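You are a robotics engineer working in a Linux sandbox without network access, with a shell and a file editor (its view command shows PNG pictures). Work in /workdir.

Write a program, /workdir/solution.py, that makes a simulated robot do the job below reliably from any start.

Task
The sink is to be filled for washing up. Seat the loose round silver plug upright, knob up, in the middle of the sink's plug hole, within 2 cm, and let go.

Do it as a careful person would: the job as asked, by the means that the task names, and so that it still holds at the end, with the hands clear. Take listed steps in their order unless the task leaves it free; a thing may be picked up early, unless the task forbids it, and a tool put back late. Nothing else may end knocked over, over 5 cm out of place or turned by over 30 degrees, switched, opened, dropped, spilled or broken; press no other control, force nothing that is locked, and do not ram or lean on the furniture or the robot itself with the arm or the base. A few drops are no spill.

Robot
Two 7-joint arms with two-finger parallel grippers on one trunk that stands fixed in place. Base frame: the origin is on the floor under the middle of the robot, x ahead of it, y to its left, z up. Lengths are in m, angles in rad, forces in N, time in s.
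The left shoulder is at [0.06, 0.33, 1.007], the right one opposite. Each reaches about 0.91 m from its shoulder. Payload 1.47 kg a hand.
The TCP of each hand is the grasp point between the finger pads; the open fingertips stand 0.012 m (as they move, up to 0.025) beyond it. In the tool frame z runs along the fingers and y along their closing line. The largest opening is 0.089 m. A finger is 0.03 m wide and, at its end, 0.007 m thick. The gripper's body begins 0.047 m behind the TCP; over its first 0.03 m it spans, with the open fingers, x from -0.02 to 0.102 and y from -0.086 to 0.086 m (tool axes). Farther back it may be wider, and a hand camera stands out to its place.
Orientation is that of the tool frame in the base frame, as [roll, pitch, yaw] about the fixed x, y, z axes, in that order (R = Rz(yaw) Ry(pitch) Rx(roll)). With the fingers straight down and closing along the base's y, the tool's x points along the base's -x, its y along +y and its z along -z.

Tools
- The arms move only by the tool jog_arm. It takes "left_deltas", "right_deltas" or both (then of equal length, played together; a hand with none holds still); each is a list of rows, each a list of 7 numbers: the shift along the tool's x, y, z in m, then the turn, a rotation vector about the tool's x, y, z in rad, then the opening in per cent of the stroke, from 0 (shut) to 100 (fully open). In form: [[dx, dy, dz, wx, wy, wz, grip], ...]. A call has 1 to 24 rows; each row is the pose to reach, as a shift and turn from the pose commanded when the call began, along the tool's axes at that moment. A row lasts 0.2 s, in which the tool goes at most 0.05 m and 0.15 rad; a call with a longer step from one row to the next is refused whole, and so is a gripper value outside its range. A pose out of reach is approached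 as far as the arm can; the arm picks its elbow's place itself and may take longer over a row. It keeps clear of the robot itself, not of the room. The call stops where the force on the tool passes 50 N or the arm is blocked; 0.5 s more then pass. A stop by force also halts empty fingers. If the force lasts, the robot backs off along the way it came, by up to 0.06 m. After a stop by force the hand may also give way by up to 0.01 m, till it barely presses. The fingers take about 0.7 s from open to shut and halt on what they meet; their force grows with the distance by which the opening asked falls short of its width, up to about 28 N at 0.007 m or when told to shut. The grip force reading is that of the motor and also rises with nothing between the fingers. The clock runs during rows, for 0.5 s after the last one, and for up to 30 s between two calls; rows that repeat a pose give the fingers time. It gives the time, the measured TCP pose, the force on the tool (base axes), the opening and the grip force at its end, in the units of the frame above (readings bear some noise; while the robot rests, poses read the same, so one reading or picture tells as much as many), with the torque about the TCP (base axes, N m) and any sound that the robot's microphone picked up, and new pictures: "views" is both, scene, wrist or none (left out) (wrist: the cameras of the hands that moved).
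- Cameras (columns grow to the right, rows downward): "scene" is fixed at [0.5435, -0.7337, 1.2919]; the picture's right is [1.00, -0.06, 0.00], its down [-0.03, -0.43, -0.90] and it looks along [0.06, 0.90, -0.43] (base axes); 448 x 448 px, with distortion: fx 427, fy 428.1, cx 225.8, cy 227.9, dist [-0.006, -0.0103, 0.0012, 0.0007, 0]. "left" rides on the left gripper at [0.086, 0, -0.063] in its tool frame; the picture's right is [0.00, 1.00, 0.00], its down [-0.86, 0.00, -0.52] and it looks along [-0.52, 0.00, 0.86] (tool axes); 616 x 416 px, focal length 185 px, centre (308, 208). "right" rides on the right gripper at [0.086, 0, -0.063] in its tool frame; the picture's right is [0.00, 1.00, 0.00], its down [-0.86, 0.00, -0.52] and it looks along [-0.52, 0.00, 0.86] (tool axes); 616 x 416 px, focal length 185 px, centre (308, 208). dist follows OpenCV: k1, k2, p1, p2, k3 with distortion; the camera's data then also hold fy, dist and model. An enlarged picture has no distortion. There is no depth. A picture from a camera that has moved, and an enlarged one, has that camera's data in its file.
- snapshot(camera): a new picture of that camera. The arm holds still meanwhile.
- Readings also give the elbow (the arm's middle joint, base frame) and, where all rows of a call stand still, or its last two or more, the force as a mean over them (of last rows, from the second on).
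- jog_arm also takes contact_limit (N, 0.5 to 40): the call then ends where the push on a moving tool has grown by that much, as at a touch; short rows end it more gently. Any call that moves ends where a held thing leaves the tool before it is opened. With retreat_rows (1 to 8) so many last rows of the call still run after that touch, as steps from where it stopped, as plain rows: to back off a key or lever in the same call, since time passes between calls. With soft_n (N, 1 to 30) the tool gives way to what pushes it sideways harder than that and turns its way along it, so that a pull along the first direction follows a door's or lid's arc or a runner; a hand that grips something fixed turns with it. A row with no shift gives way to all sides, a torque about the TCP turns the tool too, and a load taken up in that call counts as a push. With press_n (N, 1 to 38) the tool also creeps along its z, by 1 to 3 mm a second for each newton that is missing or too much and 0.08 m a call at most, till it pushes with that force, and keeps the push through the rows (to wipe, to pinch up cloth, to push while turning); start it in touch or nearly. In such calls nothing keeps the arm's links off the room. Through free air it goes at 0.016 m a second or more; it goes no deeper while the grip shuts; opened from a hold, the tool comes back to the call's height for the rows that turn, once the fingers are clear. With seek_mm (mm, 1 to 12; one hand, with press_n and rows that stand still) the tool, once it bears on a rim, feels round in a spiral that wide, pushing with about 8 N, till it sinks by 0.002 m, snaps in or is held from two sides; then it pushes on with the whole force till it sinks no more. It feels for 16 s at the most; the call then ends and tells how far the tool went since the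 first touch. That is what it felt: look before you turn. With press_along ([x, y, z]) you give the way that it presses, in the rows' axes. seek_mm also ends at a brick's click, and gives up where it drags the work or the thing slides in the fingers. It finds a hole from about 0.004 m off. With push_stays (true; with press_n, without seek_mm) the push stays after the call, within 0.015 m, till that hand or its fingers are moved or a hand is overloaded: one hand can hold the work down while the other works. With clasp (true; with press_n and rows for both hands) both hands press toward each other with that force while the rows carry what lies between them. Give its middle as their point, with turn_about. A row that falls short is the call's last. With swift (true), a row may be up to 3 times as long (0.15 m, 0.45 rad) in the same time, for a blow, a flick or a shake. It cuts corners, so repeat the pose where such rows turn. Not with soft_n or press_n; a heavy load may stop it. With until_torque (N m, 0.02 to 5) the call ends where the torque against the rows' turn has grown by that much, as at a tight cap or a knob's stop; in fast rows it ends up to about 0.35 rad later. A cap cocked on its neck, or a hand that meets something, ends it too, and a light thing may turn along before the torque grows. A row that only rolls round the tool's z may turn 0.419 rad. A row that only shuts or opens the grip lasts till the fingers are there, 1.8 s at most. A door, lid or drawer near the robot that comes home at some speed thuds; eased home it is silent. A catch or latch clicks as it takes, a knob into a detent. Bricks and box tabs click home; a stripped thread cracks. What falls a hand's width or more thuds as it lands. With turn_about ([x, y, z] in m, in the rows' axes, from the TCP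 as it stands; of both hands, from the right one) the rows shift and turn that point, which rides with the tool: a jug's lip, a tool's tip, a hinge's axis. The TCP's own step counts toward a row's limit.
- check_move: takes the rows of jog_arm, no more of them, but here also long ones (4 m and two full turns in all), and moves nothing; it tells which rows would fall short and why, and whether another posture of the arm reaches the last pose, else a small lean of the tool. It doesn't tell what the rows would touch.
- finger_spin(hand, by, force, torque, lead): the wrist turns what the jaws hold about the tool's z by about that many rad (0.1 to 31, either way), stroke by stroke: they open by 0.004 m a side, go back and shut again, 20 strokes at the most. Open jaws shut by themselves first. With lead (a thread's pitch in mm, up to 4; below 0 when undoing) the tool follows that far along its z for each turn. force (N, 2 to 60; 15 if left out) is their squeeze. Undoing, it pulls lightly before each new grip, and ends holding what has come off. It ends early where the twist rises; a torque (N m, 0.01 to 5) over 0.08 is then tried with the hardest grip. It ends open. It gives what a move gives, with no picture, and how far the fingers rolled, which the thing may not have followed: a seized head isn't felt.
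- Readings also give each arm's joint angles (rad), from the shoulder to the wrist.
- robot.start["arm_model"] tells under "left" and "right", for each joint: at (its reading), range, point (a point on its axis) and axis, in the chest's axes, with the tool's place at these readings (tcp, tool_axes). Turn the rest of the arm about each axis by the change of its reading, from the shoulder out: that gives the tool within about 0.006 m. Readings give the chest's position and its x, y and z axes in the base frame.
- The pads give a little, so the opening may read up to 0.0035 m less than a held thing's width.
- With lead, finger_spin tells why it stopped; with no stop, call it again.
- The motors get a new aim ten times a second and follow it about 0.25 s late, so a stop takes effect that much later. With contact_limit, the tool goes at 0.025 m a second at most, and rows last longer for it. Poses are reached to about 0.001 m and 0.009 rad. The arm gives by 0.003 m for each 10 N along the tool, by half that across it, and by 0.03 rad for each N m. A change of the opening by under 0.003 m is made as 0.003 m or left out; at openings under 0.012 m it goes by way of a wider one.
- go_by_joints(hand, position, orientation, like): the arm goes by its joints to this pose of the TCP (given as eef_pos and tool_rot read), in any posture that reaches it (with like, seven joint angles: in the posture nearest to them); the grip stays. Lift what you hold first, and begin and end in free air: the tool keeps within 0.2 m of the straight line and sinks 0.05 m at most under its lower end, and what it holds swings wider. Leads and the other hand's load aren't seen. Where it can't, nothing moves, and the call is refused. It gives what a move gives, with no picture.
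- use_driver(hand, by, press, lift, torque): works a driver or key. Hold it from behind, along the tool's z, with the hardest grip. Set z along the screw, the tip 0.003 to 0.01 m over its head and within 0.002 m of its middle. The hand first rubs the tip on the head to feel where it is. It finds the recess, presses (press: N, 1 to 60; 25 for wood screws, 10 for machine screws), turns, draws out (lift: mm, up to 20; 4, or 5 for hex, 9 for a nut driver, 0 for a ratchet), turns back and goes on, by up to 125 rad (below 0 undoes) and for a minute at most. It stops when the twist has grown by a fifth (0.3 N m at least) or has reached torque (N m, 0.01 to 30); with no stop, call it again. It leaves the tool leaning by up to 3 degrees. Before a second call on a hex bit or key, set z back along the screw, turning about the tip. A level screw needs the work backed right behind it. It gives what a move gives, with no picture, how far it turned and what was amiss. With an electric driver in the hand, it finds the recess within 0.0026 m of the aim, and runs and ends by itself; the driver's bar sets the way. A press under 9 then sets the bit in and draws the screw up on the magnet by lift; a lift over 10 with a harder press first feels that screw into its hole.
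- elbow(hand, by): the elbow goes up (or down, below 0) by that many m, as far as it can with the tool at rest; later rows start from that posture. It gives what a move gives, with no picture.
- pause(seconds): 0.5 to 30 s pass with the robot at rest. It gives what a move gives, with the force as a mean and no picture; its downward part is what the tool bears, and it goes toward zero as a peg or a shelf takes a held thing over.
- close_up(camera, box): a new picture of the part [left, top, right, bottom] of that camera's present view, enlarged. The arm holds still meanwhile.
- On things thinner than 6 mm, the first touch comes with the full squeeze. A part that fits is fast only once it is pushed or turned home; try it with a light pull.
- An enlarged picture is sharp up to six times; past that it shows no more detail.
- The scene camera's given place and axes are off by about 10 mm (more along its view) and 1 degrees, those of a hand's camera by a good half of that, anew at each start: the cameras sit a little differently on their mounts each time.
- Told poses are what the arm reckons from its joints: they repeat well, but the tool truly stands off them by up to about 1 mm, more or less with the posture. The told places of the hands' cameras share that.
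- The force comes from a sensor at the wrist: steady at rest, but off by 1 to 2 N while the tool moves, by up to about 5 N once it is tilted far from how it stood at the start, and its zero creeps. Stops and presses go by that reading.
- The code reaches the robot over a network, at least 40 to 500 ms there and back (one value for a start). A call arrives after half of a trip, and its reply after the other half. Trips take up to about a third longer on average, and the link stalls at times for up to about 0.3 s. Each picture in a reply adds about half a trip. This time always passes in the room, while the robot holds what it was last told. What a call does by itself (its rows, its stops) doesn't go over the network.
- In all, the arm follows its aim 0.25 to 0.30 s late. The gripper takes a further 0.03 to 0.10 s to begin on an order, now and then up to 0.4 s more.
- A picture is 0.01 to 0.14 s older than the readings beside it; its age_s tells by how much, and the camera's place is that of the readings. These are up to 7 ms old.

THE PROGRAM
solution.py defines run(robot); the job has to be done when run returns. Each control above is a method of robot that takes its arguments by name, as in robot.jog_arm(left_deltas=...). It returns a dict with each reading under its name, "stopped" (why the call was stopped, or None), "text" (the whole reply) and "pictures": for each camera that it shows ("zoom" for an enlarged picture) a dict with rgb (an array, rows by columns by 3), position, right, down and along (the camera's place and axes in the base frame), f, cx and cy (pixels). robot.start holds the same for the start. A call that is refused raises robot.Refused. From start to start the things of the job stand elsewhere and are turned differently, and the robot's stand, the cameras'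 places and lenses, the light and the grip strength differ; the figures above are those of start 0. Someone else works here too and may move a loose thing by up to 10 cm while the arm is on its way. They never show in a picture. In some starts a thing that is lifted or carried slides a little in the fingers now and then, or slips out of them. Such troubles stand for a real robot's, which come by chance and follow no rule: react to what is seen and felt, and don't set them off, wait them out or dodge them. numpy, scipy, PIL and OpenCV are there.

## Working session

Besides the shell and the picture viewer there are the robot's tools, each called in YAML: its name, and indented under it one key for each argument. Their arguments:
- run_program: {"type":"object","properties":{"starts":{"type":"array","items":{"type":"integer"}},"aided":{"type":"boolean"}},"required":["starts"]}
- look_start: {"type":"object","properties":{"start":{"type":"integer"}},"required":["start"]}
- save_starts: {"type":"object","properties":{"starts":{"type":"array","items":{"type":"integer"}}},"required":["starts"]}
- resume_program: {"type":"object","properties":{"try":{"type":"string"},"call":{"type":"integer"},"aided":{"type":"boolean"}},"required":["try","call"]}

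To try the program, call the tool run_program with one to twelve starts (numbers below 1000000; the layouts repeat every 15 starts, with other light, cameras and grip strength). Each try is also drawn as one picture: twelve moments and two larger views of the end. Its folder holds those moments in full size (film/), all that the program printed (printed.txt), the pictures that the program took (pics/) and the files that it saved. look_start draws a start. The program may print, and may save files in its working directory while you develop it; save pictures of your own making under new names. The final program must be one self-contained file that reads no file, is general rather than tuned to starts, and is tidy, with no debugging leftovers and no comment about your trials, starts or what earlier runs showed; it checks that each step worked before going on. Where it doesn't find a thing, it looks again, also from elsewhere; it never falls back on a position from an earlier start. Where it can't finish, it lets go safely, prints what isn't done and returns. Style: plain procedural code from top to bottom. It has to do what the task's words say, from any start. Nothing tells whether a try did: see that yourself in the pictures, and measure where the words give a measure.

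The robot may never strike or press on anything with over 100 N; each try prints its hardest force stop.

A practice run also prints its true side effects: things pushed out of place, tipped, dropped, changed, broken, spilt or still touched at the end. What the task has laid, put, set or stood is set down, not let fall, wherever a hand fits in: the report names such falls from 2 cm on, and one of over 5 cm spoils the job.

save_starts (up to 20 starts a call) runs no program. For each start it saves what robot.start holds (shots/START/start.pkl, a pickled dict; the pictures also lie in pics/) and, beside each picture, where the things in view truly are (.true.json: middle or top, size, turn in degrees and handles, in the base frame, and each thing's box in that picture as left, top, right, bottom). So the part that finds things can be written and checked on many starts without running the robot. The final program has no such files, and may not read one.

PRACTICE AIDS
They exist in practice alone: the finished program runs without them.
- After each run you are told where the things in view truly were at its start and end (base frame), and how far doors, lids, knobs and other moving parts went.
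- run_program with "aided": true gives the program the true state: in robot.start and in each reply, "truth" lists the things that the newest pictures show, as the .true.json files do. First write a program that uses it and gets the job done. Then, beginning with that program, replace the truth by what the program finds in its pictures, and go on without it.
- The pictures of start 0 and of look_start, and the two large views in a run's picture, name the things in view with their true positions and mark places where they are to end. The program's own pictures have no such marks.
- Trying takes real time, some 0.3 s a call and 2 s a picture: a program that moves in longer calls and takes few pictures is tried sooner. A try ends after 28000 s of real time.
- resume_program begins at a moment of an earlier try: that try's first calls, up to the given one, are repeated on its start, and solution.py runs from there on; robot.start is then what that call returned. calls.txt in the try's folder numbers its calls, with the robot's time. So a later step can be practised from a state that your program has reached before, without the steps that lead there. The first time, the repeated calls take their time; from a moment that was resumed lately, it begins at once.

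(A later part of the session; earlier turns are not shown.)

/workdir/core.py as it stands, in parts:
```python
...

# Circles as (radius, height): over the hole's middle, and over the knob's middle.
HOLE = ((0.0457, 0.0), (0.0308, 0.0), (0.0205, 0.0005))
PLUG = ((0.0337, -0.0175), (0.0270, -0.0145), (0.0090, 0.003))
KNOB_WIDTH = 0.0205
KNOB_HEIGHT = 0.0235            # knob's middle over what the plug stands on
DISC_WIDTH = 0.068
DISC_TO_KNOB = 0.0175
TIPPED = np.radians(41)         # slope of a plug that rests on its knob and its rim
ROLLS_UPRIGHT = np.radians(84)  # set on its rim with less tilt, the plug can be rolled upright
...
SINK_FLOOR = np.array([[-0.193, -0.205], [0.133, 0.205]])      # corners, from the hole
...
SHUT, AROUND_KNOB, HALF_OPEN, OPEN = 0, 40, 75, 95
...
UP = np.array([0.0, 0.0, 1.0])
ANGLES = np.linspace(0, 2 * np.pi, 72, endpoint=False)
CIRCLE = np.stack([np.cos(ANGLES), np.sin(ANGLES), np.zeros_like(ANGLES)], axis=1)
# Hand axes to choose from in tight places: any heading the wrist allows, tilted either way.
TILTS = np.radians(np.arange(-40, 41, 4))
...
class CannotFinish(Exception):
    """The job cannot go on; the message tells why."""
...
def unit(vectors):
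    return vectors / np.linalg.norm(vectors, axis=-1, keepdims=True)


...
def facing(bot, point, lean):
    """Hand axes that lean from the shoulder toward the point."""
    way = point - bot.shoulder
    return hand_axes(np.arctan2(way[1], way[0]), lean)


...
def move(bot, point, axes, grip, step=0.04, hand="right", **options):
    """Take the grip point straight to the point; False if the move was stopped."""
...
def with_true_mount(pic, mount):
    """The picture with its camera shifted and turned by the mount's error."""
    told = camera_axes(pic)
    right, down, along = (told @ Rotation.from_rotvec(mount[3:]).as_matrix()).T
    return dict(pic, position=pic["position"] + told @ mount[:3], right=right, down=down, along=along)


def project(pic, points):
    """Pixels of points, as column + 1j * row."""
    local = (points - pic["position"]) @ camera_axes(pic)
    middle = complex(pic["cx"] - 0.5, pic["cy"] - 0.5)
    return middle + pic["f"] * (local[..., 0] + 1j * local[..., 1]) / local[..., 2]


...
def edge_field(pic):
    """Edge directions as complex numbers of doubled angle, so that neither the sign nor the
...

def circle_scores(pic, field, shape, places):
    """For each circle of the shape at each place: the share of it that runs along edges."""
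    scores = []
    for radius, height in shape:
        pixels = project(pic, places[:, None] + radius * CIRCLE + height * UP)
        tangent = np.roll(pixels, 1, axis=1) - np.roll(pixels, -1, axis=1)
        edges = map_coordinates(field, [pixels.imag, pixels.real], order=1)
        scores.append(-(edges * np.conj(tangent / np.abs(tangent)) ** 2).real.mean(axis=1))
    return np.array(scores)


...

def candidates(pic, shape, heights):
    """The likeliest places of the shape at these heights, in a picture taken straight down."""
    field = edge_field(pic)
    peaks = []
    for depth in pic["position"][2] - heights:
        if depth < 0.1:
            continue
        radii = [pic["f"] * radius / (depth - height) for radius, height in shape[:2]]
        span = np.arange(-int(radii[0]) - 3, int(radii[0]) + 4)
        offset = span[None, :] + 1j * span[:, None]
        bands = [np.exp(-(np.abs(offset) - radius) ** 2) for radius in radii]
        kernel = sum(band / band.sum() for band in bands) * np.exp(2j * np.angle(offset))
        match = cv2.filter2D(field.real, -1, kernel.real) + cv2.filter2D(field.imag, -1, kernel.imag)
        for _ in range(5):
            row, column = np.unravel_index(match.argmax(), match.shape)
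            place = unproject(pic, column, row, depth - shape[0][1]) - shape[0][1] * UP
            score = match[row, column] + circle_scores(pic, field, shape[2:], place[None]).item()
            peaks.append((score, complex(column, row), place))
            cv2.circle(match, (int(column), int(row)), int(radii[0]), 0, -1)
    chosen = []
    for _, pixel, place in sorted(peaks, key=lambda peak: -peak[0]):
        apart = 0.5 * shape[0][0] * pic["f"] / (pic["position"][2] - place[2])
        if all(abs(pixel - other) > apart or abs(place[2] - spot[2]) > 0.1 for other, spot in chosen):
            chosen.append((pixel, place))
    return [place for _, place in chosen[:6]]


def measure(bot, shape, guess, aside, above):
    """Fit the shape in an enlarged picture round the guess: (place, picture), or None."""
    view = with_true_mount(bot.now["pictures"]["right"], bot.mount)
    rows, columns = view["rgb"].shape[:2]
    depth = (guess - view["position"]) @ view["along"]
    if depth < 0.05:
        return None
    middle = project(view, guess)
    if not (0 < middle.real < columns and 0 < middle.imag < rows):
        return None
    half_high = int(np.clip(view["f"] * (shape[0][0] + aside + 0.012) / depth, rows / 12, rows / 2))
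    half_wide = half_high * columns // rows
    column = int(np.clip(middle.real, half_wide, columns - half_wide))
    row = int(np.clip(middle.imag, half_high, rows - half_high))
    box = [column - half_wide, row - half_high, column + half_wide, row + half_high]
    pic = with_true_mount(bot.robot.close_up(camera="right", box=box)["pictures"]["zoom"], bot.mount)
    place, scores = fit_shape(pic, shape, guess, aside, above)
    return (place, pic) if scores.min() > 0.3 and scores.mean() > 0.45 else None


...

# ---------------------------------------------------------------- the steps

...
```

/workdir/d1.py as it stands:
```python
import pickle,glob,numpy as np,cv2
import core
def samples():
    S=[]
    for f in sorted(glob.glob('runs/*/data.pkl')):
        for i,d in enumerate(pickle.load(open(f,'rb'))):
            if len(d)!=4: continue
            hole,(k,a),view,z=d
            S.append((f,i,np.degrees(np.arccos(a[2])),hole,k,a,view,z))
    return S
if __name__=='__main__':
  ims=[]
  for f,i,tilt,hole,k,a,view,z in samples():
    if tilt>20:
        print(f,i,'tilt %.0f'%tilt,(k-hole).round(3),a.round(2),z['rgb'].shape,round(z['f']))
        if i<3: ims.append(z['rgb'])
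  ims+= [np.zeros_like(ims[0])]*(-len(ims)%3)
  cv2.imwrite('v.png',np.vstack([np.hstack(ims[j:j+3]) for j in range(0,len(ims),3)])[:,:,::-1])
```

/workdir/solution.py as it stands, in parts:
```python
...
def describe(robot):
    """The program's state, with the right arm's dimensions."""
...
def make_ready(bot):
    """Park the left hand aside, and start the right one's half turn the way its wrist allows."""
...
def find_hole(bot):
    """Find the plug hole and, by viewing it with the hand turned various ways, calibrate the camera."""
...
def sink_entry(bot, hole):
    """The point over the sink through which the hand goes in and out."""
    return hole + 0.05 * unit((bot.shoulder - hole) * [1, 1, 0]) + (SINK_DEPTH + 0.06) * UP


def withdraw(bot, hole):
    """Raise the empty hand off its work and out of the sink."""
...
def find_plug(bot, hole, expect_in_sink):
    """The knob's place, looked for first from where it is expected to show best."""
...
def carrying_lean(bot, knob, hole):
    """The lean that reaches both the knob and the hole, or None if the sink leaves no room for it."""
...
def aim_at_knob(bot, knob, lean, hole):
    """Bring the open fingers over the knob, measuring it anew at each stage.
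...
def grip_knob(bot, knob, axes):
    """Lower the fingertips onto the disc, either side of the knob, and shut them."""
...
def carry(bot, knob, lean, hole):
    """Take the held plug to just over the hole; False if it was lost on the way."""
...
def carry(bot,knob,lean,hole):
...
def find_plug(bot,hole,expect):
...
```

View /workdir/v.png

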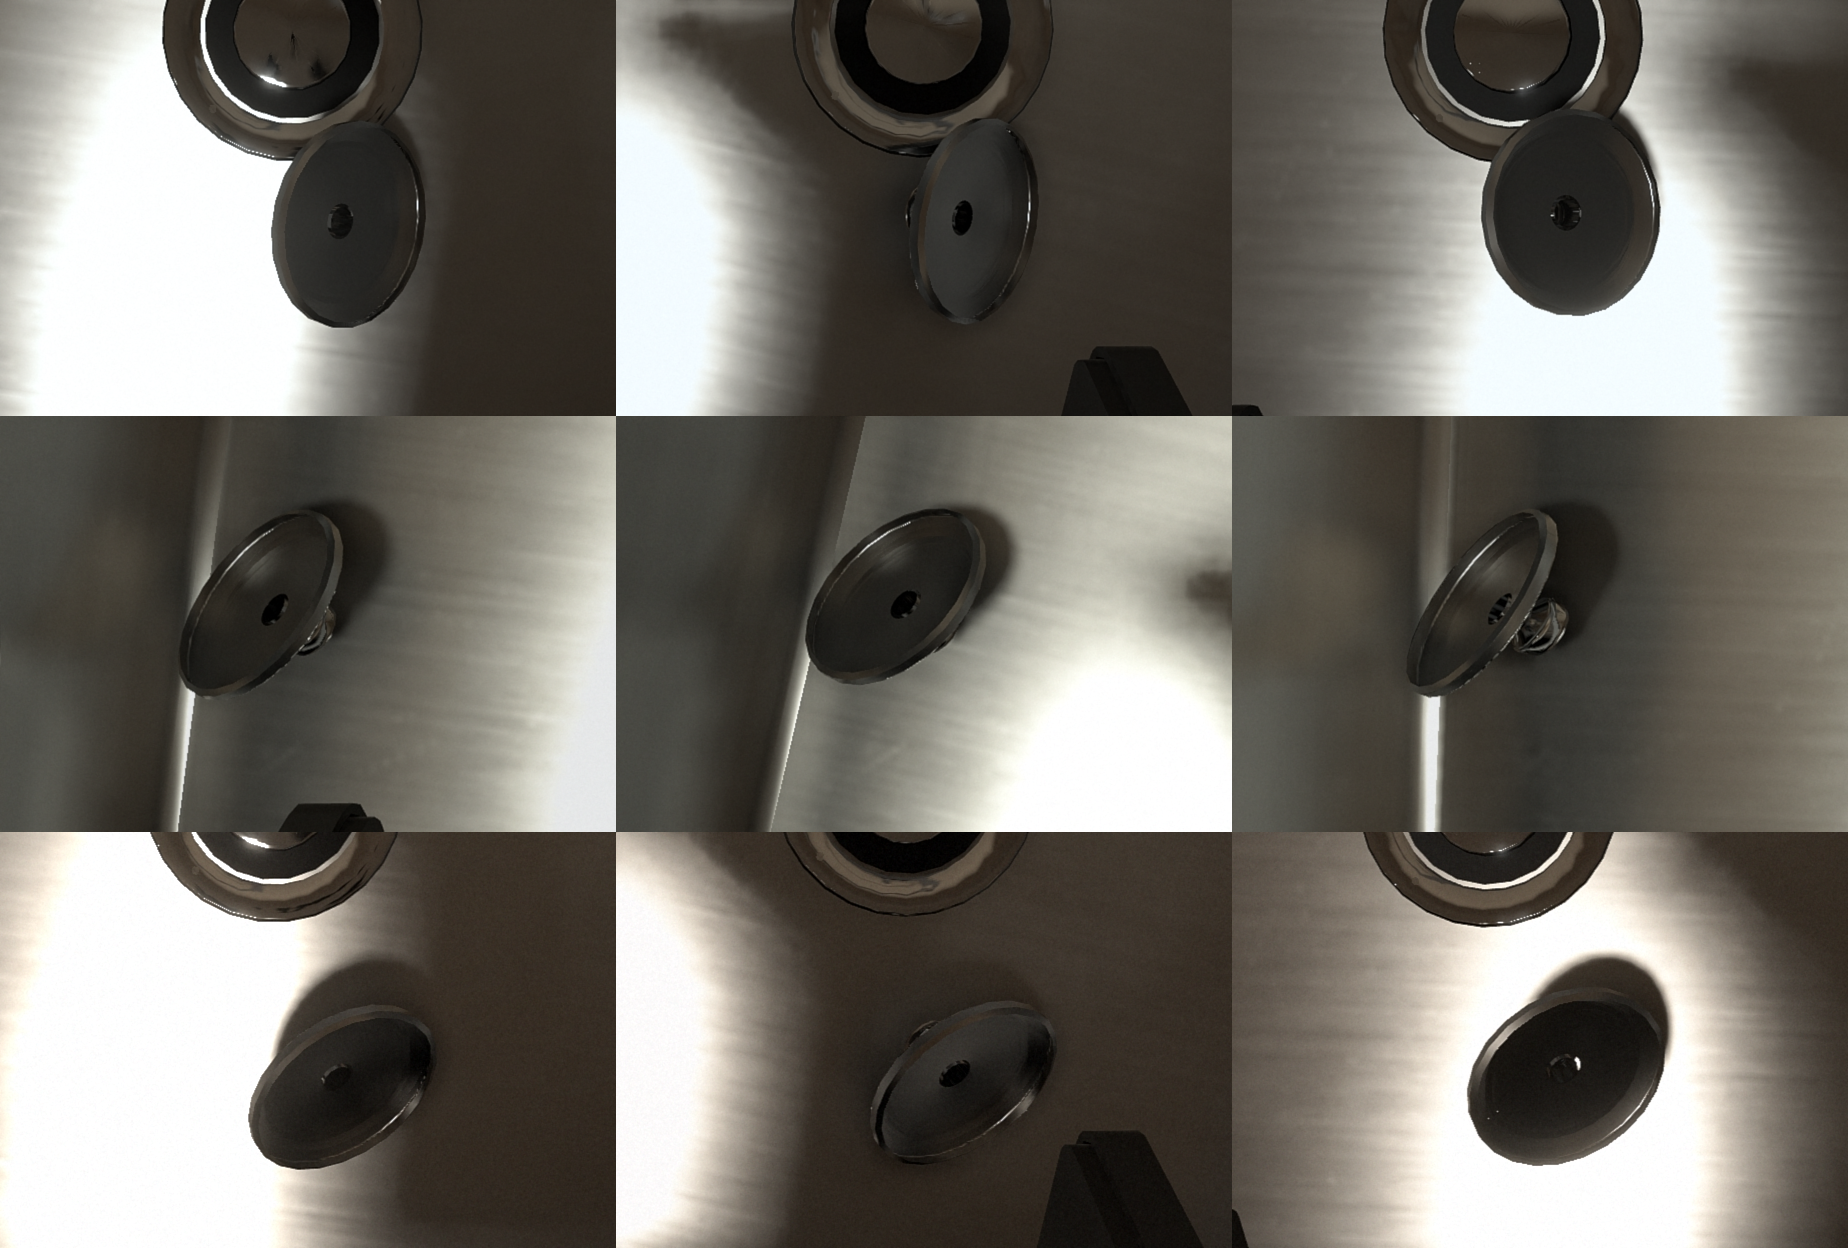

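```bash
cd /workdir && cat > d2.py <<'E'
from d1 import *
from core import *
def ring(axis):
    u=unit(np.cross(axis,[1,0.01,0]));v=np.cross(axis,u)
    return np.cos(ANGLES)[:,None]*u+np.sin(ANGLES)[:,None]*v
def sc(pic,field,r,h,k,a):
    px=project(pic,k+r*ring(a)+h*a)
    t=np.roll(px,1)-np.roll(px,-1)
    e=map_coordinates(field,[px.imag,px.real],order=1)
    return -(e*np.conj(t/abs(t))**2).real.mean()
Rs=np.arange(0.002,0.038,0.0004);Hs=np.arange(-0.028,0.012,0.0005)
tot=0;n=0
from scipy.optimize import minimize
for f,i,tilt,hole,k,a,view,z in samples():
    if tilt>20 and i<3:
        F=edge_field(z)
        # align on outer circle laterally
        best=max(((sc(z,F,0.0337,-0.0175,k+dx*z['right']+dy*z['down'],a)+sc(z,F,0.005,-0.013,k+dx*z['right']+dy*z['down'],a)*0.3,dx,dy) for dx in np.arange(-.006,.006,.0003) for dy in np.arange(-.006,.006,.0003)))
        print(f,i,np.round(best,4))
        k2=k+best[1]*z['right']+best[2]*z['down']
        M=np.array([[sc(z,F,r,h,k2,a) for r in Rs] for h in Hs]);tot=tot+M;n+=1
M=tot/n
from scipy.ndimage import maximum_filter
for j,i in zip(*np.where((M==maximum_filter(M,5))&(M>0.12))): print('r %.4f h %.4f %.2f'%(Rs[i],Hs[j],M[j,i]))
cv2.imwrite('v.png',cv2.resize((M.clip(0,0.7)/0.7*255).astype(np.uint8),None,fx=8,fy=8,interpolation=0))
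E
python3 d2.py
```

```text
runs/015_start0/data.pkl 0 [ 7.998e-01  1.800e-03 -6.000e-04]
runs/015_start0/data.pkl 1 [ 0.7407  0.0021 -0.0009]
runs/015_start0/data.pkl 2 [ 8.395e-01  6.000e-04 -1.200e-03]
runs/017_start5/data.pkl 0 [ 0.7899 -0.0027 -0.0015]
runs/017_start5/data.pkl 1 [ 0.8405 -0.0021 -0.0012]
runs/017_start5/data.pkl 2 [ 0.5597 -0.003  -0.    ]
runs/017_start8/data.pkl 0 [0.8028 0.0009 0.0027]
runs/017_start8/data.pkl 1 [7.072e-01 6.000e-04 2.100e-03]
runs/017_start8/data.pkl 2 [ 8.418e-01 -3.000e-04  2.400e-03]
r 0.0216 h -0.0275 0.14
r 0.0176 h -0.0270 0.16
r 0.0228 h -0.0270 0.14
r 0.0188 h -0.0260 0.16
r 0.0244 h -0.0260 0.16
r 0.0200 h -0.0250 0.15
r 0.0216 h -0.0240 0.16
r 0.0232 h -0.0230 0.16
r 0.0320 h -0.0215 0.49
r 0.0340 h -0.0175 0.59
r 0.0276 h -0.0150 0.31
r 0.0048 h -0.0130 0.55
r 0.0300 h -0.0115 0.26
r 0.0024 h -0.0090 0.18
r 0.0184 h -0.0035 0.14
r 0.0104 h -0.0020 0.13
r 0.0216 h -0.0010 0.14
r 0.0148 h 0.0000 0.14
r 0.0032 h 0.0040 0.14
r 0.0100 h 0.0040 0.15
r 0.0048 h 0.0080 0.15
r 0.0024 h 0.0090 0.14
```

```bash
cd /workdir && ls runs/011_start36/pics runs/009_start24/pics runs/012_start36/pics runs/014_start36/pics | head -120; cat runs/011_start36/calls.txt | sed -n 15,60p | cut -c1-150
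```

```text
runs/009_start24/pics:
000_left.json
000_left.png
000_right.json
000_right.png
000_scene.json
000_scene.png
002_right.json
002_right.png
004_zoom.json
004_zoom.png
005_right.json
005_right.png
006_zoom.json
006_zoom.png
007_right.json
007_right.png
009_zoom.json
009_zoom.png
010_right.json
010_right.png
011_zoom.json
011_zoom.png
012_right.json
012_right.png
014_zoom.json
014_zoom.png
015_right.json
015_right.png
016_zoom.json
016_zoom.png
017_zoom.json
017_zoom.png
018_right.json
018_right.png
020_zoom.json
020_zoom.png
021_right.json
021_right.png
022_zoom.json
022_zoom.png
031_right.json
031_right.png
032_zoom.json
032_zoom.png
033_zoom.json
033_zoom.png
034_zoom.json
034_zoom.png
035_zoom.json
035_zoom.png
036_zoom.json
036_zoom.png
037_zoom.json
037_zoom.png
038_right.json
038_right.png
040_zoom.json
040_zoom.png
041_zoom.json
041_zoom.png
042_zoom.json
042_zoom.png
043_zoom.json
043_zoom.png
044_zoom.json
044_zoom.png
045_zoom.json
045_zoom.png
046_right.json
046_right.png
048_zoom.json
048_zoom.png
049_zoom.json
049_zoom.png
050_zoom.json
050_zoom.png
051_zoom.json
051_zoom.png
052_zoom.json
052_zoom.png
053_zoom.json
053_zoom.png
054_right.json
054_right.png
056_zoom.json
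056_zoom.png
057_zoom.json
057_zoom.png
058_zoom.json
058_zoom.png
059_zoom.json
059_zoom.png
060_zoom.json
060_zoom.png
061_zoom.json
061_zoom.png
062_right.json
062_right.png
064_zoom.json
064_zoom.png
065_zoom.json
065_zoom.png
066_zoom.json
066_zoom.png
067_zoom.json
067_zoom.png
068_zoom.json
068_zoom.png
069_zoom.json
069_zoom.png
070_right.json
070_right.png
071_zoom.json
071_zoom.png
073_zoom.json
073_zoom.png
074_zoom.json
074_zoom.png
075_zoom.json
15 27.5 s jog_arm
16 27.8 s close_up
17 29.4 s jog_arm
18 29.7 s close_up
19 31.5 s jog_arm
20 34.7 s jog_arm
21 36.3 s jog_arm
22 37.8 s jog_arm
23 40.1 s jog_arm
24 41.7 s jog_arm
25 43.6 s jog_arm
26 44.1 s close_up
27 44.5 s close_up
28 44.9 s close_up
29 45.3 s close_up
30 45.8 s close_up
31 46.1 s close_up
32 48.5 s jog_arm
33 49.0 s close_up
34 49.4 s close_up
35 49.8 s close_up
36 50.2 s close_up
37 50.6 s close_up
38 51.0 s close_up
39 54.6 s jog_arm
40 55.2 s close_up
41 55.7 s close_up
42 56.1 s close_up
43 56.5 s close_up
44 56.9 s close_up
45 57.3 s close_up
46 60.2 s jog_arm
47 60.7 s close_up
48 61.0 s close_up
49 61.5 s close_up
50 61.9 s close_up
51 62.3 s close_up
52 62.7 s close_up
53 66.0 s jog_arm
54 66.4 s close_up
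55 66.8 s close_up
56 67.2 s close_up
57 67.6 s close_up
58 68.0 s close_up
59 68.4 s close_up
60 70.8 s jog_arm
```

```bash
cd /workdir && cp core.py core_v2a.py && python3 - <<'E'
s=open('core.py').read()
def rep(a,b,n=1):
    global s
    assert s.count(a)==n,(a,s.count(a))
    s=s.replace(a,b)
rep('''# Circles as (radius, height): over the hole's middle, and over the knob's middle.
''','''# Circles as (radius, height), from the middle of the hole, of the knob and of the plug's disc.
''')
rep('''KNOB_WIDTH = 0.0205
''','''UNDERSIDE = ((0.0340, 0.0), (0.0320, -0.004), (0.0048, 0.0045))
KNOB_WIDTH = 0.0205
''')
rep('''DISC_TO_KNOB = 0.0175
''','''DISC_HEIGHT = 0.023             # an overturned plug's disc over the floor
''')
rep('''# Hand axes to choose from''','''# Where the knob of an overturned plug can point: straight down, or aslant in any direction.
OVERTURNED = np.r_[[-UP], np.sin(TIPPED) * CIRCLE[::3] - np.cos(TIPPED) * UP]
# Hand axes to choose from''')
a=s.index('def circle_scores');b=s.index('def candidates')
s=s[:a]+'''def blurred(field, sigma):
    return cv2.GaussianBlur(field.real, (0, 0), sigma) + 1j * cv2.GaussianBlur(field.imag, (0, 0), sigma)


def circle_scores(pic, field, shape, places, axis=UP):
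    """For each circle of the shape at each place: the share of it that runs along edges."""
    across = unit(np.cross(axis, [1.0, 0.0, 0.0]))
    ring = CIRCLE @ np.array([across, np.cross(axis, across), axis])
    scores = []
    for radius, height in shape:
        pixels = project(pic, places[:, None] + radius * ring + height * axis)
        tangent = np.roll(pixels, 1, axis=1) - np.roll(pixels, -1, axis=1)
        edges = map_coordinates(field, [pixels.imag, pixels.real], order=1)
        scores.append(-(edges * np.conj(tangent / np.abs(tangent)) ** 2).real.mean(axis=1))
    return np.array(scores)


def fit_shape(pic, shape, guess, aside, above, axis):
    """Where the shape fits best, at most about so far aside of and above or below the guess."""
    field = edge_field(pic)
    sight = guess - pic["position"]
    pixels_per_m = pic["f"] / (sight @ pic["along"])
    directions = np.array([pic["right"], pic["down"], sight / 0.06])
    best, step, reach = guess, 0.002, int(np.ceil(aside / 0.002))
    while step > 0.0001:
        grid = np.mgrid[-reach:reach + 1, -reach:reach + 1, -5:6].reshape(3, -1).T
        places = best + step * grid @ directions
        places = places[np.abs(places[:, 2] - guess[2]) <= above]
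        soft = blurred(field, max(0.6, 0.45 * step * pixels_per_m))
        scores = circle_scores(pic, soft, shape, places, axis)
        winner = scores.mean(axis=0).argmax()
        best, step, reach = places[winner], step / 2.5, 4
    return SimpleNamespace(place=best, axis=axis, pic=pic,
                           score=scores[:, winner].mean(), weakest=scores[:, winner].min())


'''+s[b:]
a=s.index('def measure');b=s.index('# ---------------------------------------------------------------- the steps')
s=s[:a]+'''def overturned_candidates(pic, hole):
    """The likeliest places of an overturned plug's disc on the sink's floor."""
    field = blurred(edge_field(pic), 0.8)
    (near, right), (far, left) = SINK_FLOOR + [[0.02], [-0.02]]
    places = hole + np.mgrid[near:far:0.003, right:left:0.003, DISC_HEIGHT:1].reshape(3, -1).T
    scores = np.max([circle_scores(pic, field, UNDERSIDE[:1], places, axis)[0] for axis in OVERTURNED[::2]], axis=0)
    chosen = []
    for _ in range(3):
        chosen.append(places[scores.argmax()])
        scores[np.linalg.norm(places - chosen[-1], axis=1) < 0.012] = -1
    return chosen


def measure(bot, shape, guess, aside, above, axes=(UP,)):
    """Fit the shape, with each of the axes, in an enlarged picture round the guess: the best fit, or None."""
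    view = with_true_mount(bot.now["pictures"]["right"], bot.mount)
    rows, columns = view["rgb"].shape[:2]
    depth = (guess - view["position"]) @ view["along"]
    if depth < 0.05:
        return None
    middle = project(view, guess)
    if not (0 < middle.real < columns and 0 < middle.imag < rows):
        return None
    half_high = int(np.clip(view["f"] * (shape[0][0] + aside + 0.012) / depth, rows / 12, rows / 2))
    half_wide = half_high * columns // rows
    column = int(np.clip(middle.real, half_wide, columns - half_wide))
    row = int(np.clip(middle.imag, half_high, rows - half_high))
    box = [column - half_wide, row - half_high, column + half_wide, row + half_high]
    pic = with_true_mount(bot.robot.close_up(camera="right", box=box)["pictures"]["zoom"], bot.mount)
    fit = max((fit_shape(pic, shape, guess, aside, above, axis) for axis in axes), key=lambda fit: fit.score)
    return fit if fit.weakest > 0.3 and fit.score > 0.45 else None


def first_match(bot, shape, guesses, above, axes=(UP,)):
    return next(filter(None, (measure(bot, shape, guess, 0.008, above, axes) for guess in guesses)), None)


def look_down(bot, lookout):
    """A picture taken straight down from the lookout."""
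    if not move(bot, lookout, facing(bot, lookout, bot.look_down_lean), OPEN, views="wrist"):
        raise CannotFinish("the arm was stopped on its way to look")
    return with_true_mount(bot.now["pictures"]["right"], bot.mount)


'''+s[b:]
open('core.py','w').write(s)
E
cat > d3.py <<'E'
from d1 import *
from core import *
import time
for f,i,tilt,hole,k,a,view,z in samples():
    if (tilt>20 and i>2) : continue
    t0=time.time()
    disc=k-0.0175*a
    g=overturned_candidates(view,hole);t1=time.time()
    d=[np.linalg.norm((x-disc)[:2]) for x in g]
    # hypotheses in the saved zoom
    ray=lambda zz:z['position']+(disc-z['position'])*(zz-z['position'][2])/(disc[2]-z['position'][2])
    fo=sorted([fit_shape(z,UNDERSIDE,ray(hole[2]+DISC_HEIGHT),0.008,0.004,ax) for ax in OVERTURNED],key=lambda f:-f.score)
    t2=time.time()
    fu=fit_shape(z,PLUG,ray(hole[2]+0.006)+0.0175*UP,0.008,0.02,UP)
    ang=lambda f:np.degrees(np.arccos(np.clip(f.axis@a,-1,1)))
    other=next(f for f in fo if f.axis@fo[0].axis<0.9)
    print(f[5:-9],i,'tilt %3.0f'%tilt,(k-hole).round(3),'cand',np.round(np.array(d)*1000),'| over %.2f %.2f ang %.0f err'%(fo[0].score,fo[0].weakest,ang(fo[0])),((fo[0].place-disc)*1000).round(),'other %.2f'%other.score,'| up %.2f %.2f'%(fu.score,fu.weakest),'t %.1f %.1f'%(t1-t0,t2-t1),flush=True)
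E
python3 d3.py
```

```text
015_start0 0 tilt 138 [-0.062 -0.016  0.009] cand [65. 75.  5.] | over 0.57 0.43 ang 1 err [ 2. -1.  1.] other 0.35 | up 0.24 0.14 t 0.9 0.7
015_start0 1 tilt 138 [-0.062 -0.016  0.009] cand [75. 66. 63.] | over 0.51 0.39 ang 1 err [ 2. -2. -3.] other 0.23 | up 0.15 0.07 t 0.9 0.7
015_start0 2 tilt 138 [-0.062 -0.016  0.009] cand [58.  2. 68.] | over 0.63 0.36 ang 1 err [ 1. -2.  3.] other 0.40 | up 0.32 0.14 t 0.9 0.7
015_start0 3 tilt   0 [-0.077 -0.025  0.021] cand [78. 88. 74.] | over 0.47 0.20 ang 180 err [ 4.  1. 15.] other 0.43 | up 0.81 0.73 t 0.9 0.7
015_start0 4 tilt   0 [-0.077 -0.025  0.021] cand [72. 84. 78.] | over 0.44 0.38 ang 139 err [ 1.  6. 19.] other 0.37 | up 0.69 0.63 t 0.9 0.7
015_start0 5 tilt   0 [-0.077 -0.025  0.021] cand [71. 80.  6.] | over 0.43 0.11 ang 180 err [ 2. -4. 15.] other 0.42 | up 0.84 0.65 t 0.9 0.7
015_start0 6 tilt   0 [0.002 0.    0.021] cand [ 6.  9. 11.] | over 0.51 0.43 ang 139 err [-8.  3. 16.] other 0.49 | up 0.67 0.53 t 0.9 0.7
015_start0 7 tilt   0 [0.002 0.    0.021] cand [12.  9.  5.] | over 0.54 0.49 ang 139 err [-4.  5. 21.] other 0.45 | up 0.51 0.40 t 0.8 0.7
015_start0 8 tilt   0 [0.002 0.    0.021] cand [10.  6. 15.] | over 0.54 0.45 ang 139 err [-6. -4. 15.] other 0.47 | up 0.71 0.64 t 0.9 0.7
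015_start1 0 tilt   0 [-0.098  0.083  0.02 ] cand [ 10. 127. 121.] | over 0.44 0.05 ang 180 err [ 6. -6. 17.] other 0.42 | up 0.87 0.75 t 0.9 0.7
015_start1 1 tilt   0 [-0.098  0.083  0.02 ] cand [  7. 116. 125.] | over 0.43 0.21 ang 180 err [ 4. -2. 17.] other 0.40 | up 0.86 0.74 t 1.0 0.8
015_start1 2 tilt   0 [-0.098  0.083  0.02 ] cand [126. 127. 137.] | over 0.53 0.27 ang 180 err [  3. -10.  17.] other 0.40 | up 0.81 0.70 t 0.9 0.7
015_start1 3 tilt   0 [-0.     0.     0.021] cand [ 7.  8. 20.] | over 0.51 0.30 ang 180 err [-3. -1. 20.] other 0.45 | up 0.66 0.51 t 0.9 0.7
015_start1 4 tilt   0 [-0.     0.     0.021] cand [12. 17. 13.] | over 0.49 0.41 ang 139 err [-3.  5. 23.] other 0.40 | up 0.56 0.42 t 0.9 0.7
015_start1 5 tilt   0 [-0.     0.     0.021] cand [ 8. 11.  4.] | over 0.51 0.30 ang 139 err [-5. -5. 17.] other 0.44 | up 0.70 0.60 t 0.9 0.7
015_start2 0 tilt   0 [-0.15   0.111  0.022] cand [177. 190. 185.] | over 0.32 0.08 ang 139 err [ 6. -4. 16.] other 0.30 | up 0.33 0.05 t 0.9 0.7
015_start2 1 tilt   0 [-0.15   0.111  0.022] cand [173. 183.   7.] | over 0.44 0.30 ang 139 err [ 4. -3. 15.] other 0.42 | up 0.87 0.73 t 0.9 0.7
015_start2 2 tilt   0 [-0.15   0.111  0.022] cand [181. 182. 194.] | over 0.34 0.13 ang 180 err [  4. -10.  15.] other 0.31 | up 0.61 0.54 t 0.9 0.7
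015_start2 3 tilt   0 [-0.075  0.001  0.022] cand [70. 82.  5.] | over 0.44 0.40 ang 139 err [ 6. -2. 17.] other 0.43 | up 0.85 0.71 t 0.8 0.6
015_start2 4 tilt   0 [-0.075  0.001  0.022] cand [76. 73. 64.] | over 0.41 0.30 ang 139 err [ 3.  5. 22.] other 0.38 | up 0.69 0.66 t 0.9 0.7
015_start2 5 tilt   0 [-0.075  0.001  0.022] cand [73. 67. 79.] | over 0.48 0.19 ang 139 err [-2. -1. 15.] other 0.44 | up 0.83 0.69 t 0.9 0.7
015_start2 6 tilt   0 [ 0.001 -0.     0.022] cand [ 7. 10.  8.] | over 0.50 0.35 ang 180 err [-4.  0. 16.] other 0.47 | up 0.65 0.54 t 0.8 0.7
015_start2 7 tilt   0 [ 0.001 -0.     0.022] cand [12. 10.  3.] | over 0.54 0.41 ang 139 err [-4.  5. 19.] other 0.44 | up 0.51 0.39 t 0.9 0.7
015_start2 8 tilt   0 [ 0.001 -0.     0.022] cand [ 8.  5. 14.] | over 0.56 0.41 ang 139 err [-7. -6. 21.] other 0.50 | up 0.70 0.67 t 0.9 0.7
015_start4 0 tilt   0 [-0.055 -0.042  0.023] cand [64. 72. 76.] | over 0.45 0.30 ang 139 err [-1.  2. 14.] other 0.40 | up 0.70 0.65 t 0.9 0.7
015_start4 1 tilt   0 [-0.055 -0.042  0.023] cand [75. 66. 65.] | over 0.41 0.30 ang 139 err [-1.  6. 22.] other 0.35 | up 0.66 0.64 t 0.9 0.7
015_start4 2 tilt   0 [-0.055 -0.042  0.023] cand [58. 70.  6.] | over 0.46 0.25 ang 139 err [-3. -2. 15.] other 0.42 | up 0.76 0.70 t 0.9 0.7
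015_start4 3 tilt   0 [-0.     0.001  0.024] cand [ 8. 10.  6.] | over 0.48 0.44 ang 180 err [-6. -1. 16.] other 0.47 | up 0.62 0.45 t 0.8 0.7
015_start4 4 tilt   0 [-0.     0.001  0.024] cand [12. 10. 10.] | over 0.54 0.51 ang 139 err [-5.  4. 20.] other 0.47 | up 0.51 0.38 t 0.9 0.7
015_start4 5 tilt   0 [-0.     0.001  0.024] cand [ 4.  9. 16.] | over 0.54 0.54 ang 139 err [-7. -5. 16.] other 0.50 | up 0.67 0.56 t 0.9 0.7
015_start5 0 tilt   0 [-0.105  0.115  0.022] cand [147. 160. 156.] | over 0.49 0.18 ang 180 err [ 6. -5. 15.] other 0.47 | up 0.83 0.72 t 0.9 0.7
015_start5 1 tilt   0 [-0.105  0.115  0.022] cand [  7. 145. 153.] | over 0.50 0.27 ang 180 err [ 4. -2. 15.] other 0.42 | up 0.87 0.72 t 0.9 0.7
015_start5 2 tilt   0 [-0.105  0.115  0.022] cand [156. 160. 147.] | over 0.55 0.29 ang 180 err [ 3. -8. 15.] other 0.36 | up 0.81 0.76 t 0.9 0.7
015_start5 3 tilt   0 [-0.075 -0.     0.022] cand [70. 82.  4.] | over 0.47 0.24 ang 180 err [ 5. -0. 15.] other 0.45 | up 0.87 0.77 t 0.9 0.7
015_start5 4 tilt   0 [-0.075 -0.     0.022] cand [71. 73. 82.] | over 0.38 0.27 ang 139 err [ 4.  6. 22.] other 0.36 | up 0.68 0.61 t 0.9 0.7
015_start5 5 tilt   0 [-0.075 -0.     0.022] cand [67. 73. 79.] | over 0.45 0.17 ang 139 err [-0. -0. 15.] other 0.43 | up 0.84 0.69 t 0.9 0.7
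015_start5 6 tilt   0 [0.    0.001 0.022] cand [ 8.  9. 19.] | over 0.47 0.34 ang 180 err [-3.  0. 19.] other 0.47 | up 0.64 0.45 t 0.8 0.7
015_start5 7 tilt   0 [0.    0.001 0.022] cand [12.  8. 10.] | over 0.53 0.49 ang 139 err [-3.  6. 22.] other 0.44 | up 0.52 0.42 t 0.9 0.7
015_start5 8 tilt   0 [0.    0.001 0.022] cand [ 6.  7. 15.] | over 0.54 0.48 ang 139 err [-4. -3. 15.] other 0.48 | up 0.71 0.64 t 0.9 0.7
015_start8 0 tilt   0 [-0.089  0.048  0.024] cand [  6.  94. 105.] | over 0.47 0.12 ang 139 err [ 4. -3. 13.] other 0.41 | up 0.89 0.75 t 0.9 0.7
015_start8 1 tilt   0 [-0.089  0.048  0.024] cand [ 92. 102.  89.] | over 0.39 0.21 ang 139 err [ 1.  2. 20.] other 0.38 | up 0.78 0.74 t 0.9 0.7
015_start8 2 tilt   0 [-0.089  0.048  0.024] cand [ 96. 104.   6.] | over 0.53 0.19 ang 180 err [ 1. -7. 15.] other 0.48 | up 0.84 0.71 t 0.9 0.7
015_start8 3 tilt   0 [ 0.    -0.001  0.025] cand [ 7. 18. 11.] | over 0.48 0.42 ang 139 err [-8.  6. 12.] other 0.47 | up 0.65 0.53 t 0.9 0.7
015_start8 4 tilt   0 [ 0.    -0.001  0.025] cand [12.  8.  9.] | over 0.53 0.51 ang 139 err [-5.  5. 19.] other 0.47 | up 0.49 0.34 t 0.9 0.7
015_start8 5 tilt   0 [ 0.    -0.001  0.025] cand [ 6.  8. 20.] | over 0.55 0.52 ang 139 err [-8. -4. 15.] other 0.50 | up 0.71 0.63 t 0.9 0.8
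017_start0 0 tilt   0 [ 0.108 -0.109  0.021] cand [162. 154. 154.] | over 0.39 0.37 ang 139 err [-5.  3. 18.] other 0.32 | up 0.58 0.48 t 0.9 0.7
017_start0 1 tilt   0 [ 0.108 -0.109  0.021] cand [156. 166. 154.] | over 0.28 0.19 ang 139 err [-6.  4. 16.] other 0.27 | up 0.57 0.53 t 0.9 0.7
017_start0 2 tilt   0 [ 0.108 -0.109  0.021] cand [158. 158. 145.] | over 0.37 0.24 ang 139 err [-6. -0. 15.] other 0.34 | up 0.72 0.67 t 0.9 0.7
017_start1 0 tilt   0 [-0.022  0.032  0.02 ] cand [ 2. 40. 38.] | over 0.48 0.27 ang 139 err [-0. -3. 19.] other 0.43 | up 0.81 0.71 t 0.9 0.7
017_start1 1 tilt   0 [-0.022  0.032  0.02 ] cand [ 27. 227.  18.] | over 0.36 0.06 ang 180 err [-1.  1. 17.] other 0.35 | up 0.51 0.33 t 0.9 0.7
017_start1 2 tilt   0 [-0.022  0.032  0.02 ] cand [58.  8. 53.] | over 0.47 0.27 ang 139 err [-1. -7. 18.] other 0.40 | up 0.77 0.66 t 0.9 0.8
017_start1 3 tilt   0 [-0.02   0.031  0.02 ] cand [ 3. 38. 36.] | over 0.47 0.24 ang 139 err [-0. -3. 17.] other 0.43 | up 0.79 0.69 t 0.9 0.7
017_start1 4 tilt   0 [-0.02   0.031  0.02 ] cand [225.   7.  16.] | over 0.37 0.12 ang 180 err [-1.  2. 17.] other 0.33 | up 0.52 0.33 t 0.9 0.7
017_start1 5 tilt   0 [-0.02   0.031  0.02 ] cand [39. 53. 54.] | over 0.47 0.26 ang 139 err [-1. -6. 18.] other 0.40 | up 0.77 0.67 t 0.9 0.8
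017_start1 6 tilt   0 [ 0.018 -0.015  0.02 ] cand [36. 35. 24.] | over 0.35 0.28 ang 139 err [-3.  5. 19.] other 0.33 | up 0.59 0.53 t 0.9 0.7
017_start1 7 tilt   0 [ 0.018 -0.015  0.02 ] cand [15. 29.  4.] | over 0.46 0.24 ang 139 err [-3.  4. 21.] other 0.31 | up 0.68 0.59 t 0.9 0.7
017_start1 8 tilt   0 [ 0.018 -0.015  0.02 ] cand [15. 39. 14.] | over 0.50 0.37 ang 139 err [-4. -4. 17.] other 0.38 | up 0.73 0.69 t 0.9 0.7
017_start1 9 tilt   0 [ 0.    -0.001  0.021] cand [10.  6.  9.] | over 0.48 0.27 ang 180 err [-3.  0. 17.] other 0.47 | up 0.66 0.53 t 0.9 0.8
017_start1 10 tilt   0 [ 0.    -0.001  0.021] cand [13.  9.  4.] | over 0.50 0.39 ang 139 err [-4.  5. 23.] other 0.42 | up 0.53 0.40 t 0.9 0.8
017_start1 11 tilt   0 [ 0.    -0.001  0.021] cand [ 9.  7. 15.] | over 0.53 0.33 ang 139 err [-5. -5. 19.] other 0.48 | up 0.68 0.59 t 0.9 0.8
017_start2 0 tilt   0 [-0.079  0.159  0.023] cand [170. 180. 181.] | over 0.46 0.18 ang 180 err [ 2. -8. 14.] other 0.43 | up 0.74 0.72 t 0.9 0.7
017_start2 1 tilt   0 [-0.079  0.159  0.023] cand [  8. 165. 173.] | over 0.49 0.29 ang 139 err [-2. -1. 14.] other 0.47 | up 0.83 0.64 t 0.9 0.7
017_start2 2 tilt   0 [-0.079  0.159  0.023] cand [177. 185. 173.] | over 0.35 0.25 ang 139 err [-4. -6. 22.] other 0.34 | up 0.63 0.54 t 0.9 0.7
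017_start2 3 tilt   0 [-0.075 -0.04   0.023] cand [80. 92. 74.] | over 0.41 0.23 ang 139 err [ 1.  2. 15.] other 0.41 | up 0.70 0.66 t 0.9 0.7
017_start2 4 tilt   0 [-0.075 -0.04   0.023] cand [75. 90. 81.] | over 0.40 0.28 ang 139 err [ 0.  7. 22.] other 0.35 | up 0.66 0.60 t 0.9 0.7
017_start2 5 tilt   0 [-0.075 -0.04   0.023] cand [76. 88. 80.] | over 0.41 0.13 ang 180 err [ 2. -3. 14.] other 0.39 | up 0.85 0.69 t 0.9 0.7
017_start2 6 tilt   0 [0.001 0.001 0.024] cand [ 7. 10.  9.] | over 0.49 0.31 ang 180 err [-4. -0. 16.] other 0.46 | up 0.66 0.56 t 0.9 0.7
017_start2 7 tilt   0 [0.001 0.001 0.024] cand [11.  8. 24.] | over 0.52 0.40 ang 139 err [-4.  5. 21.] other 0.46 | up 0.53 0.39 t 0.9 0.7
017_start2 8 tilt   0 [0.001 0.001 0.024] cand [ 9. 15.  3.] | over 0.58 0.44 ang 139 err [-6. -6. 19.] other 0.48 | up 0.71 0.66 t 0.9 0.7
017_start20 0 tilt   0 [-0.128  0.111  0.021] cand [161. 172. 171.] | over 0.50 0.32 ang 139 err [-0.  0. 15.] other 0.42 | up 0.60 0.56 t 0.9 0.7
017_start20 1 tilt   0 [-0.128  0.111  0.021] cand [  6. 156. 166.] | over 0.46 0.19 ang 180 err [ 5. -2. 15.] other 0.44 | up 0.85 0.66 t 0.9 0.7
017_start20 2 tilt   0 [-0.128  0.111  0.021] cand [167. 165. 177.] | over 0.40 0.19 ang 180 err [ 4. -9. 15.] other 0.33 | up 0.68 0.66 t 0.9 0.7
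017_start20 3 tilt   0 [-0.074 -0.039  0.021] cand [79. 90. 76.] | over 0.44 0.29 ang 139 err [ 1.  3. 15.] other 0.40 | up 0.71 0.68 t 0.9 0.7
017_start20 4 tilt   0 [-0.074 -0.039  0.021] cand [78. 88.  7.] | over 0.41 0.30 ang 139 err [-2.  7. 18.] other 0.36 | up 0.69 0.64 t 0.9 0.7
017_start20 5 tilt   0 [-0.074 -0.039  0.021] cand [70.  2. 84.] | over 0.43 0.37 ang 139 err [-0. -0. 15.] other 0.43 | up 0.81 0.61 t 0.8 0.7
017_start20 6 tilt   0 [-0.135 -0.067  0.021] cand [146. 159. 143.] | over 0.39 0.20 ang 139 err [ 6.  3. 15.] other 0.30 | up 0.66 0.62 t 0.9 0.7
017_start20 7 tilt   0 [-0.135 -0.067  0.021] cand [145. 155. 144.] | over 0.33 0.30 ang 139 err [ 4.  7. 23.] other 0.30 | up 0.54 0.43 t 0.9 0.7
017_start20 8 tilt   0 [-0.135 -0.067  0.021] cand [137.   7. 151.] | over 0.48 0.42 ang 139 err [ 7. -2. 23.] other 0.46 | up 0.83 0.64 t 0.9 0.7
017_start20 9 tilt   0 [-0.075 -0.039  0.021] cand [80. 90. 77.] | over 0.43 0.31 ang 139 err [ 1.  2. 16.] other 0.42 | up 0.70 0.68 t 0.9 0.7
017_start20 10 tilt   0 [-0.075 -0.039  0.021] cand [77. 89. 87.] | over 0.43 0.31 ang 139 err [-2.  7. 20.] other 0.38 | up 0.67 0.58 t 0.9 0.7
017_start20 11 tilt   0 [-0.075 -0.039  0.021] cand [ 2. 71. 81.] | over 0.41 0.08 ang 180 err [ 1. -3. 15.] other 0.40 | up 0.82 0.61 t 0.9 0.7
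017_start20 12 tilt   0 [-0.     0.001  0.022] cand [ 8.  9. 19.] | over 0.50 0.33 ang 180 err [-3. -1. 14.] other 0.49 | up 0.63 0.47 t 0.9 0.7
017_start20 13 tilt   0 [-0.     0.001  0.022] cand [12.  1. 11.] | over 0.53 0.45 ang 139 err [-4.  5. 22.] other 0.46 | up 0.54 0.41 t 0.9 0.7
017_start20 14 tilt   0 [-0.     0.001  0.022] cand [ 1. 16. 11.] | over 0.55 0.40 ang 139 err [-6. -6. 22.] other 0.45 | up 0.69 0.58 t 0.9 0.7
017_start5 0 tilt 139 [-0.056  0.171  0.01 ] cand [179. 183. 192.] | over 0.53 0.36 ang 0 err [ 1.  4. -2.] other 0.19 | up 0.23 0.21 t 0.9 0.7
017_start5 1 tilt 139 [-0.056  0.171  0.01 ] cand [174.   4. 185.] | over 0.67 0.56 ang 0 err [1. 2. 0.] other 0.30 | up 0.23 0.19 t 0.9 0.7
017_start5 2 tilt 139 [-0.056  0.171  0.01 ] cand [188. 182. 194.] | over 0.44 0.34 ang 0 err [ 3.  4. -4.] other 0.19 | up 0.15 0.09 t 0.9 0.7
017_start8 0 tilt 139 [-0.086 -0.026  0.011] cand [ 93. 104.   6.] | over 0.56 0.45 ang 4 err [-2. -1.  3.] other 0.28 | up 0.20 0.14 t 0.9 0.7
017_start8 1 tilt 139 [-0.086 -0.026  0.011] cand [99. 96. 85.] | over 0.55 0.45 ang 4 err [-3. -2. -3.] other 0.18 | up 0.19 0.15 t 0.9 0.7
017_start8 2 tilt 139 [-0.086 -0.026  0.011] cand [ 2. 89. 99.] | over 0.61 0.36 ang 4 err [-2. -1.  3.] other 0.41 | up 0.26 0.06 t 0.9 0.7
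```

```bash
cd /workdir && cat > solution.py < core_v2a.py && cat >> solution.py <<'E'

import pickle
_DATA=[];_n=[0];_carry=carry
def _truth(r):
    for t in r.get('truth',[]):
        if t['name']=='plug':
            c=np.array(t['centre']);k=np.array(t['handles'][0]);n=k-c;tl=np.radians(t['tilt'])
            h=n[:2]/max(np.linalg.norm(n[:2]),1e-9)
            return k,np.r_[h*np.sin(tl),np.cos(tl)]
def run(robot):
    bot=describe(robot);make_ready(bot);hole=find_hole(bot)
    knob=find_plug(bot,hole,False);lean=carrying_lean(bot,knob,hole)
    knob=aim_at_knob(bot,knob,lean,hole);grip_knob(bot,knob,facing(bot,knob,lean))
    print('carry',carry(bot,knob,lean,hole))
    withdraw(bot,hole)
    o=sink_entry(bot,hole)+0.02*UP
    for p in [o,o+[-0.04,0.07,0],o+[-0.04,-0.07,0]]:
        move(bot,p,facing(bot,p,bot.look_down_lean),OPEN,views='wrist')
        t=_truth(bot.now)
        if t:
            view=with_true_mount(bot.now['pictures']['right'],bot.mount)
            m=project(view,t[0]);h=36;w=53;c=int(np.clip(m.real,w,616-w));r=int(np.clip(m.imag,h,416-h))
            z=with_true_mount(bot.robot.close_up(camera='right',box=[c-w,r-h,c+w,r+h])['pictures']['zoom'],bot.mount)
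            _DATA.append((hole,t,view,z));pickle.dump(_DATA,open('data.pkl','wb'))
            print(t[0]-hole,t[1])
E
```

```text
(no output)
```

run_program:
  starts: [24,36]
  aided: true

```text
start 24: the program ran to its end; ended at 50 s after 29 calls; force stops 0; side effects: wash sink drain1 plug tipped; wash sink drain1 plug was dropped, not set down; picture: runs/018_start24/film.png
truly, at the start (base frame, m): plug middle [0.655, 0.069, 0.925], turned 0.0 degrees; kitchen sink plug hole top [0.823, -0.225, 0.74], turned -90.0 degrees; microwave door middle [0.708, 0.556, 0.991], turned to 0.0 degrees (shut 0.0, open 100.0); microwave power dial middle [0.68, 0.326, 1.044], turned to 180.0 degrees (shut 0.0, open 180.0); microwave timer dial middle [0.68, 0.326, 0.947], turned to -0.0 degrees (shut 0.0, open 300.0)
truly, at the end (base frame, m): plug middle [0.655, -0.209, 0.757], turned -113.0 degrees; kitchen sink plug hole top [0.823, -0.225, 0.74], turned -90.0 degrees; tap lever middle [1.028, -0.285, 0.982], turned to 0.0 degrees (shut 0.0, open 40.0); tap spout middle [0.989, -0.292, 1.182], turned to 60.0 degrees (shut 0.0, open 60.0); tub of dish soap middle [0.848, -0.605, 0.932], turned 0.0 degrees; microwave door middle [0.708, 0.556, 0.991], turned to 0.0 degrees (shut 0.0, open 100.0); microwave power dial middle [0.68, 0.326, 1.044], turned to 180.0 degrees (shut 0.0, open 180.0); microwave timer dial middle [0.68, 0.326, 0.947], turned to -0.0 degrees (shut 0.0, open 300.0)
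truly, parts that move: microwave door turns from 0 (shut) to 100 (open) degrees: 0 at the start, 0 to 0 on the way, 0 at the end; microwave power dial turns from 0 (shut) to 180 (open) degrees: 180 at the start, 180 to 180 on the way, 180 at the end; microwave timer dial turns from 0 (shut) to 300 (open) degrees: -0 at the start, -0 to -0 on the way, -0 at the end; tap lever turns from 0 (shut) to 40 (open) degrees: 0 at the start, 0 to 0 on the way, 0 at the end; tap spout turns from 0 (shut) to 60 (open) degrees: 60 at the start, 60 to 60 on the way, 60 at the end
carry False
[-0.17298063  0.01230716  0.00911996] [-0.46390379 -0.46390379 -0.75470958]
[-0.17298063  0.01230716  0.00911996] [-0.46390379 -0.46390379 -0.75470958]
[-0.17298063  0.01230716  0.00911996] [-0.46390379 -0.46390379 -0.75470958]

start 36: the program ran to its end; ended at 48 s after 30 calls; force stops 0; side effects: wash sink drain1 plug was dropped, not set down; picture: runs/018_start36/film.png
truly, at the start (base frame, m): plug middle [0.655, 0.069, 0.925], turned 0.0 degrees; kitchen sink plug hole top [0.823, -0.225, 0.74], turned -90.0 degrees; microwave power dial middle [0.68, 0.326, 1.044], turned to 180.0 degrees (shut 0.0, open 180.0); microwave timer dial middle [0.68, 0.326, 0.947], turned to -0.0 degrees (shut 0.0, open 300.0)
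truly, at the end (base frame, m): plug middle [0.712, -0.052, 0.753], turned -14.0 degrees; kitchen sink plug hole top [0.823, -0.225, 0.74], turned -90.0 degrees; tap spout middle [0.989, -0.292, 1.182], turned to 60.0 degrees (shut 0.0, open 60.0); tub of dish soap middle [0.851, -0.605, 0.932], turned 0.0 degrees; microwave power dial middle [0.68, 0.326, 1.044], turned to 180.0 degrees (shut 0.0, open 180.0); sponge middle [0.628, -0.69, 0.926]; microwave timer dial middle [0.68, 0.326, 0.947], turned to -0.0 degrees (shut 0.0, open 300.0); microwave door middle [0.708, 0.556, 0.991], turned to 0.0 degrees (shut 0.0, open 100.0)
truly, parts that move: microwave power dial turns from 0 (shut) to 180 (open) degrees: 180 at the start, 180 to 180 on the way, 180 at the end; microwave timer dial turns from 0 (shut) to 300 (open) degrees: -0 at the start, -0 to -0 on the way, -0 at the end; microwave door turns from 0 (shut) to 100 (open) degrees: 0 at the start, 0 to 0 on the way, 0 at the end; tap spout turns from 0 (shut) to 60 (open) degrees: 60 at the start, 60 to 60 on the way, 60 at the end; tap lever turns from 0 (shut) to 40 (open) degrees: 0 at the start, 0 to 0 on the way, 0 at the end
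carry False
[-0.1111655   0.172406    0.02163077] [0. 0. 1.]
[-0.1111655   0.172406    0.02163077] [0. 0. 1.]
[-0.1111655   0.172406    0.02163077] [0. 0. 1.]
```

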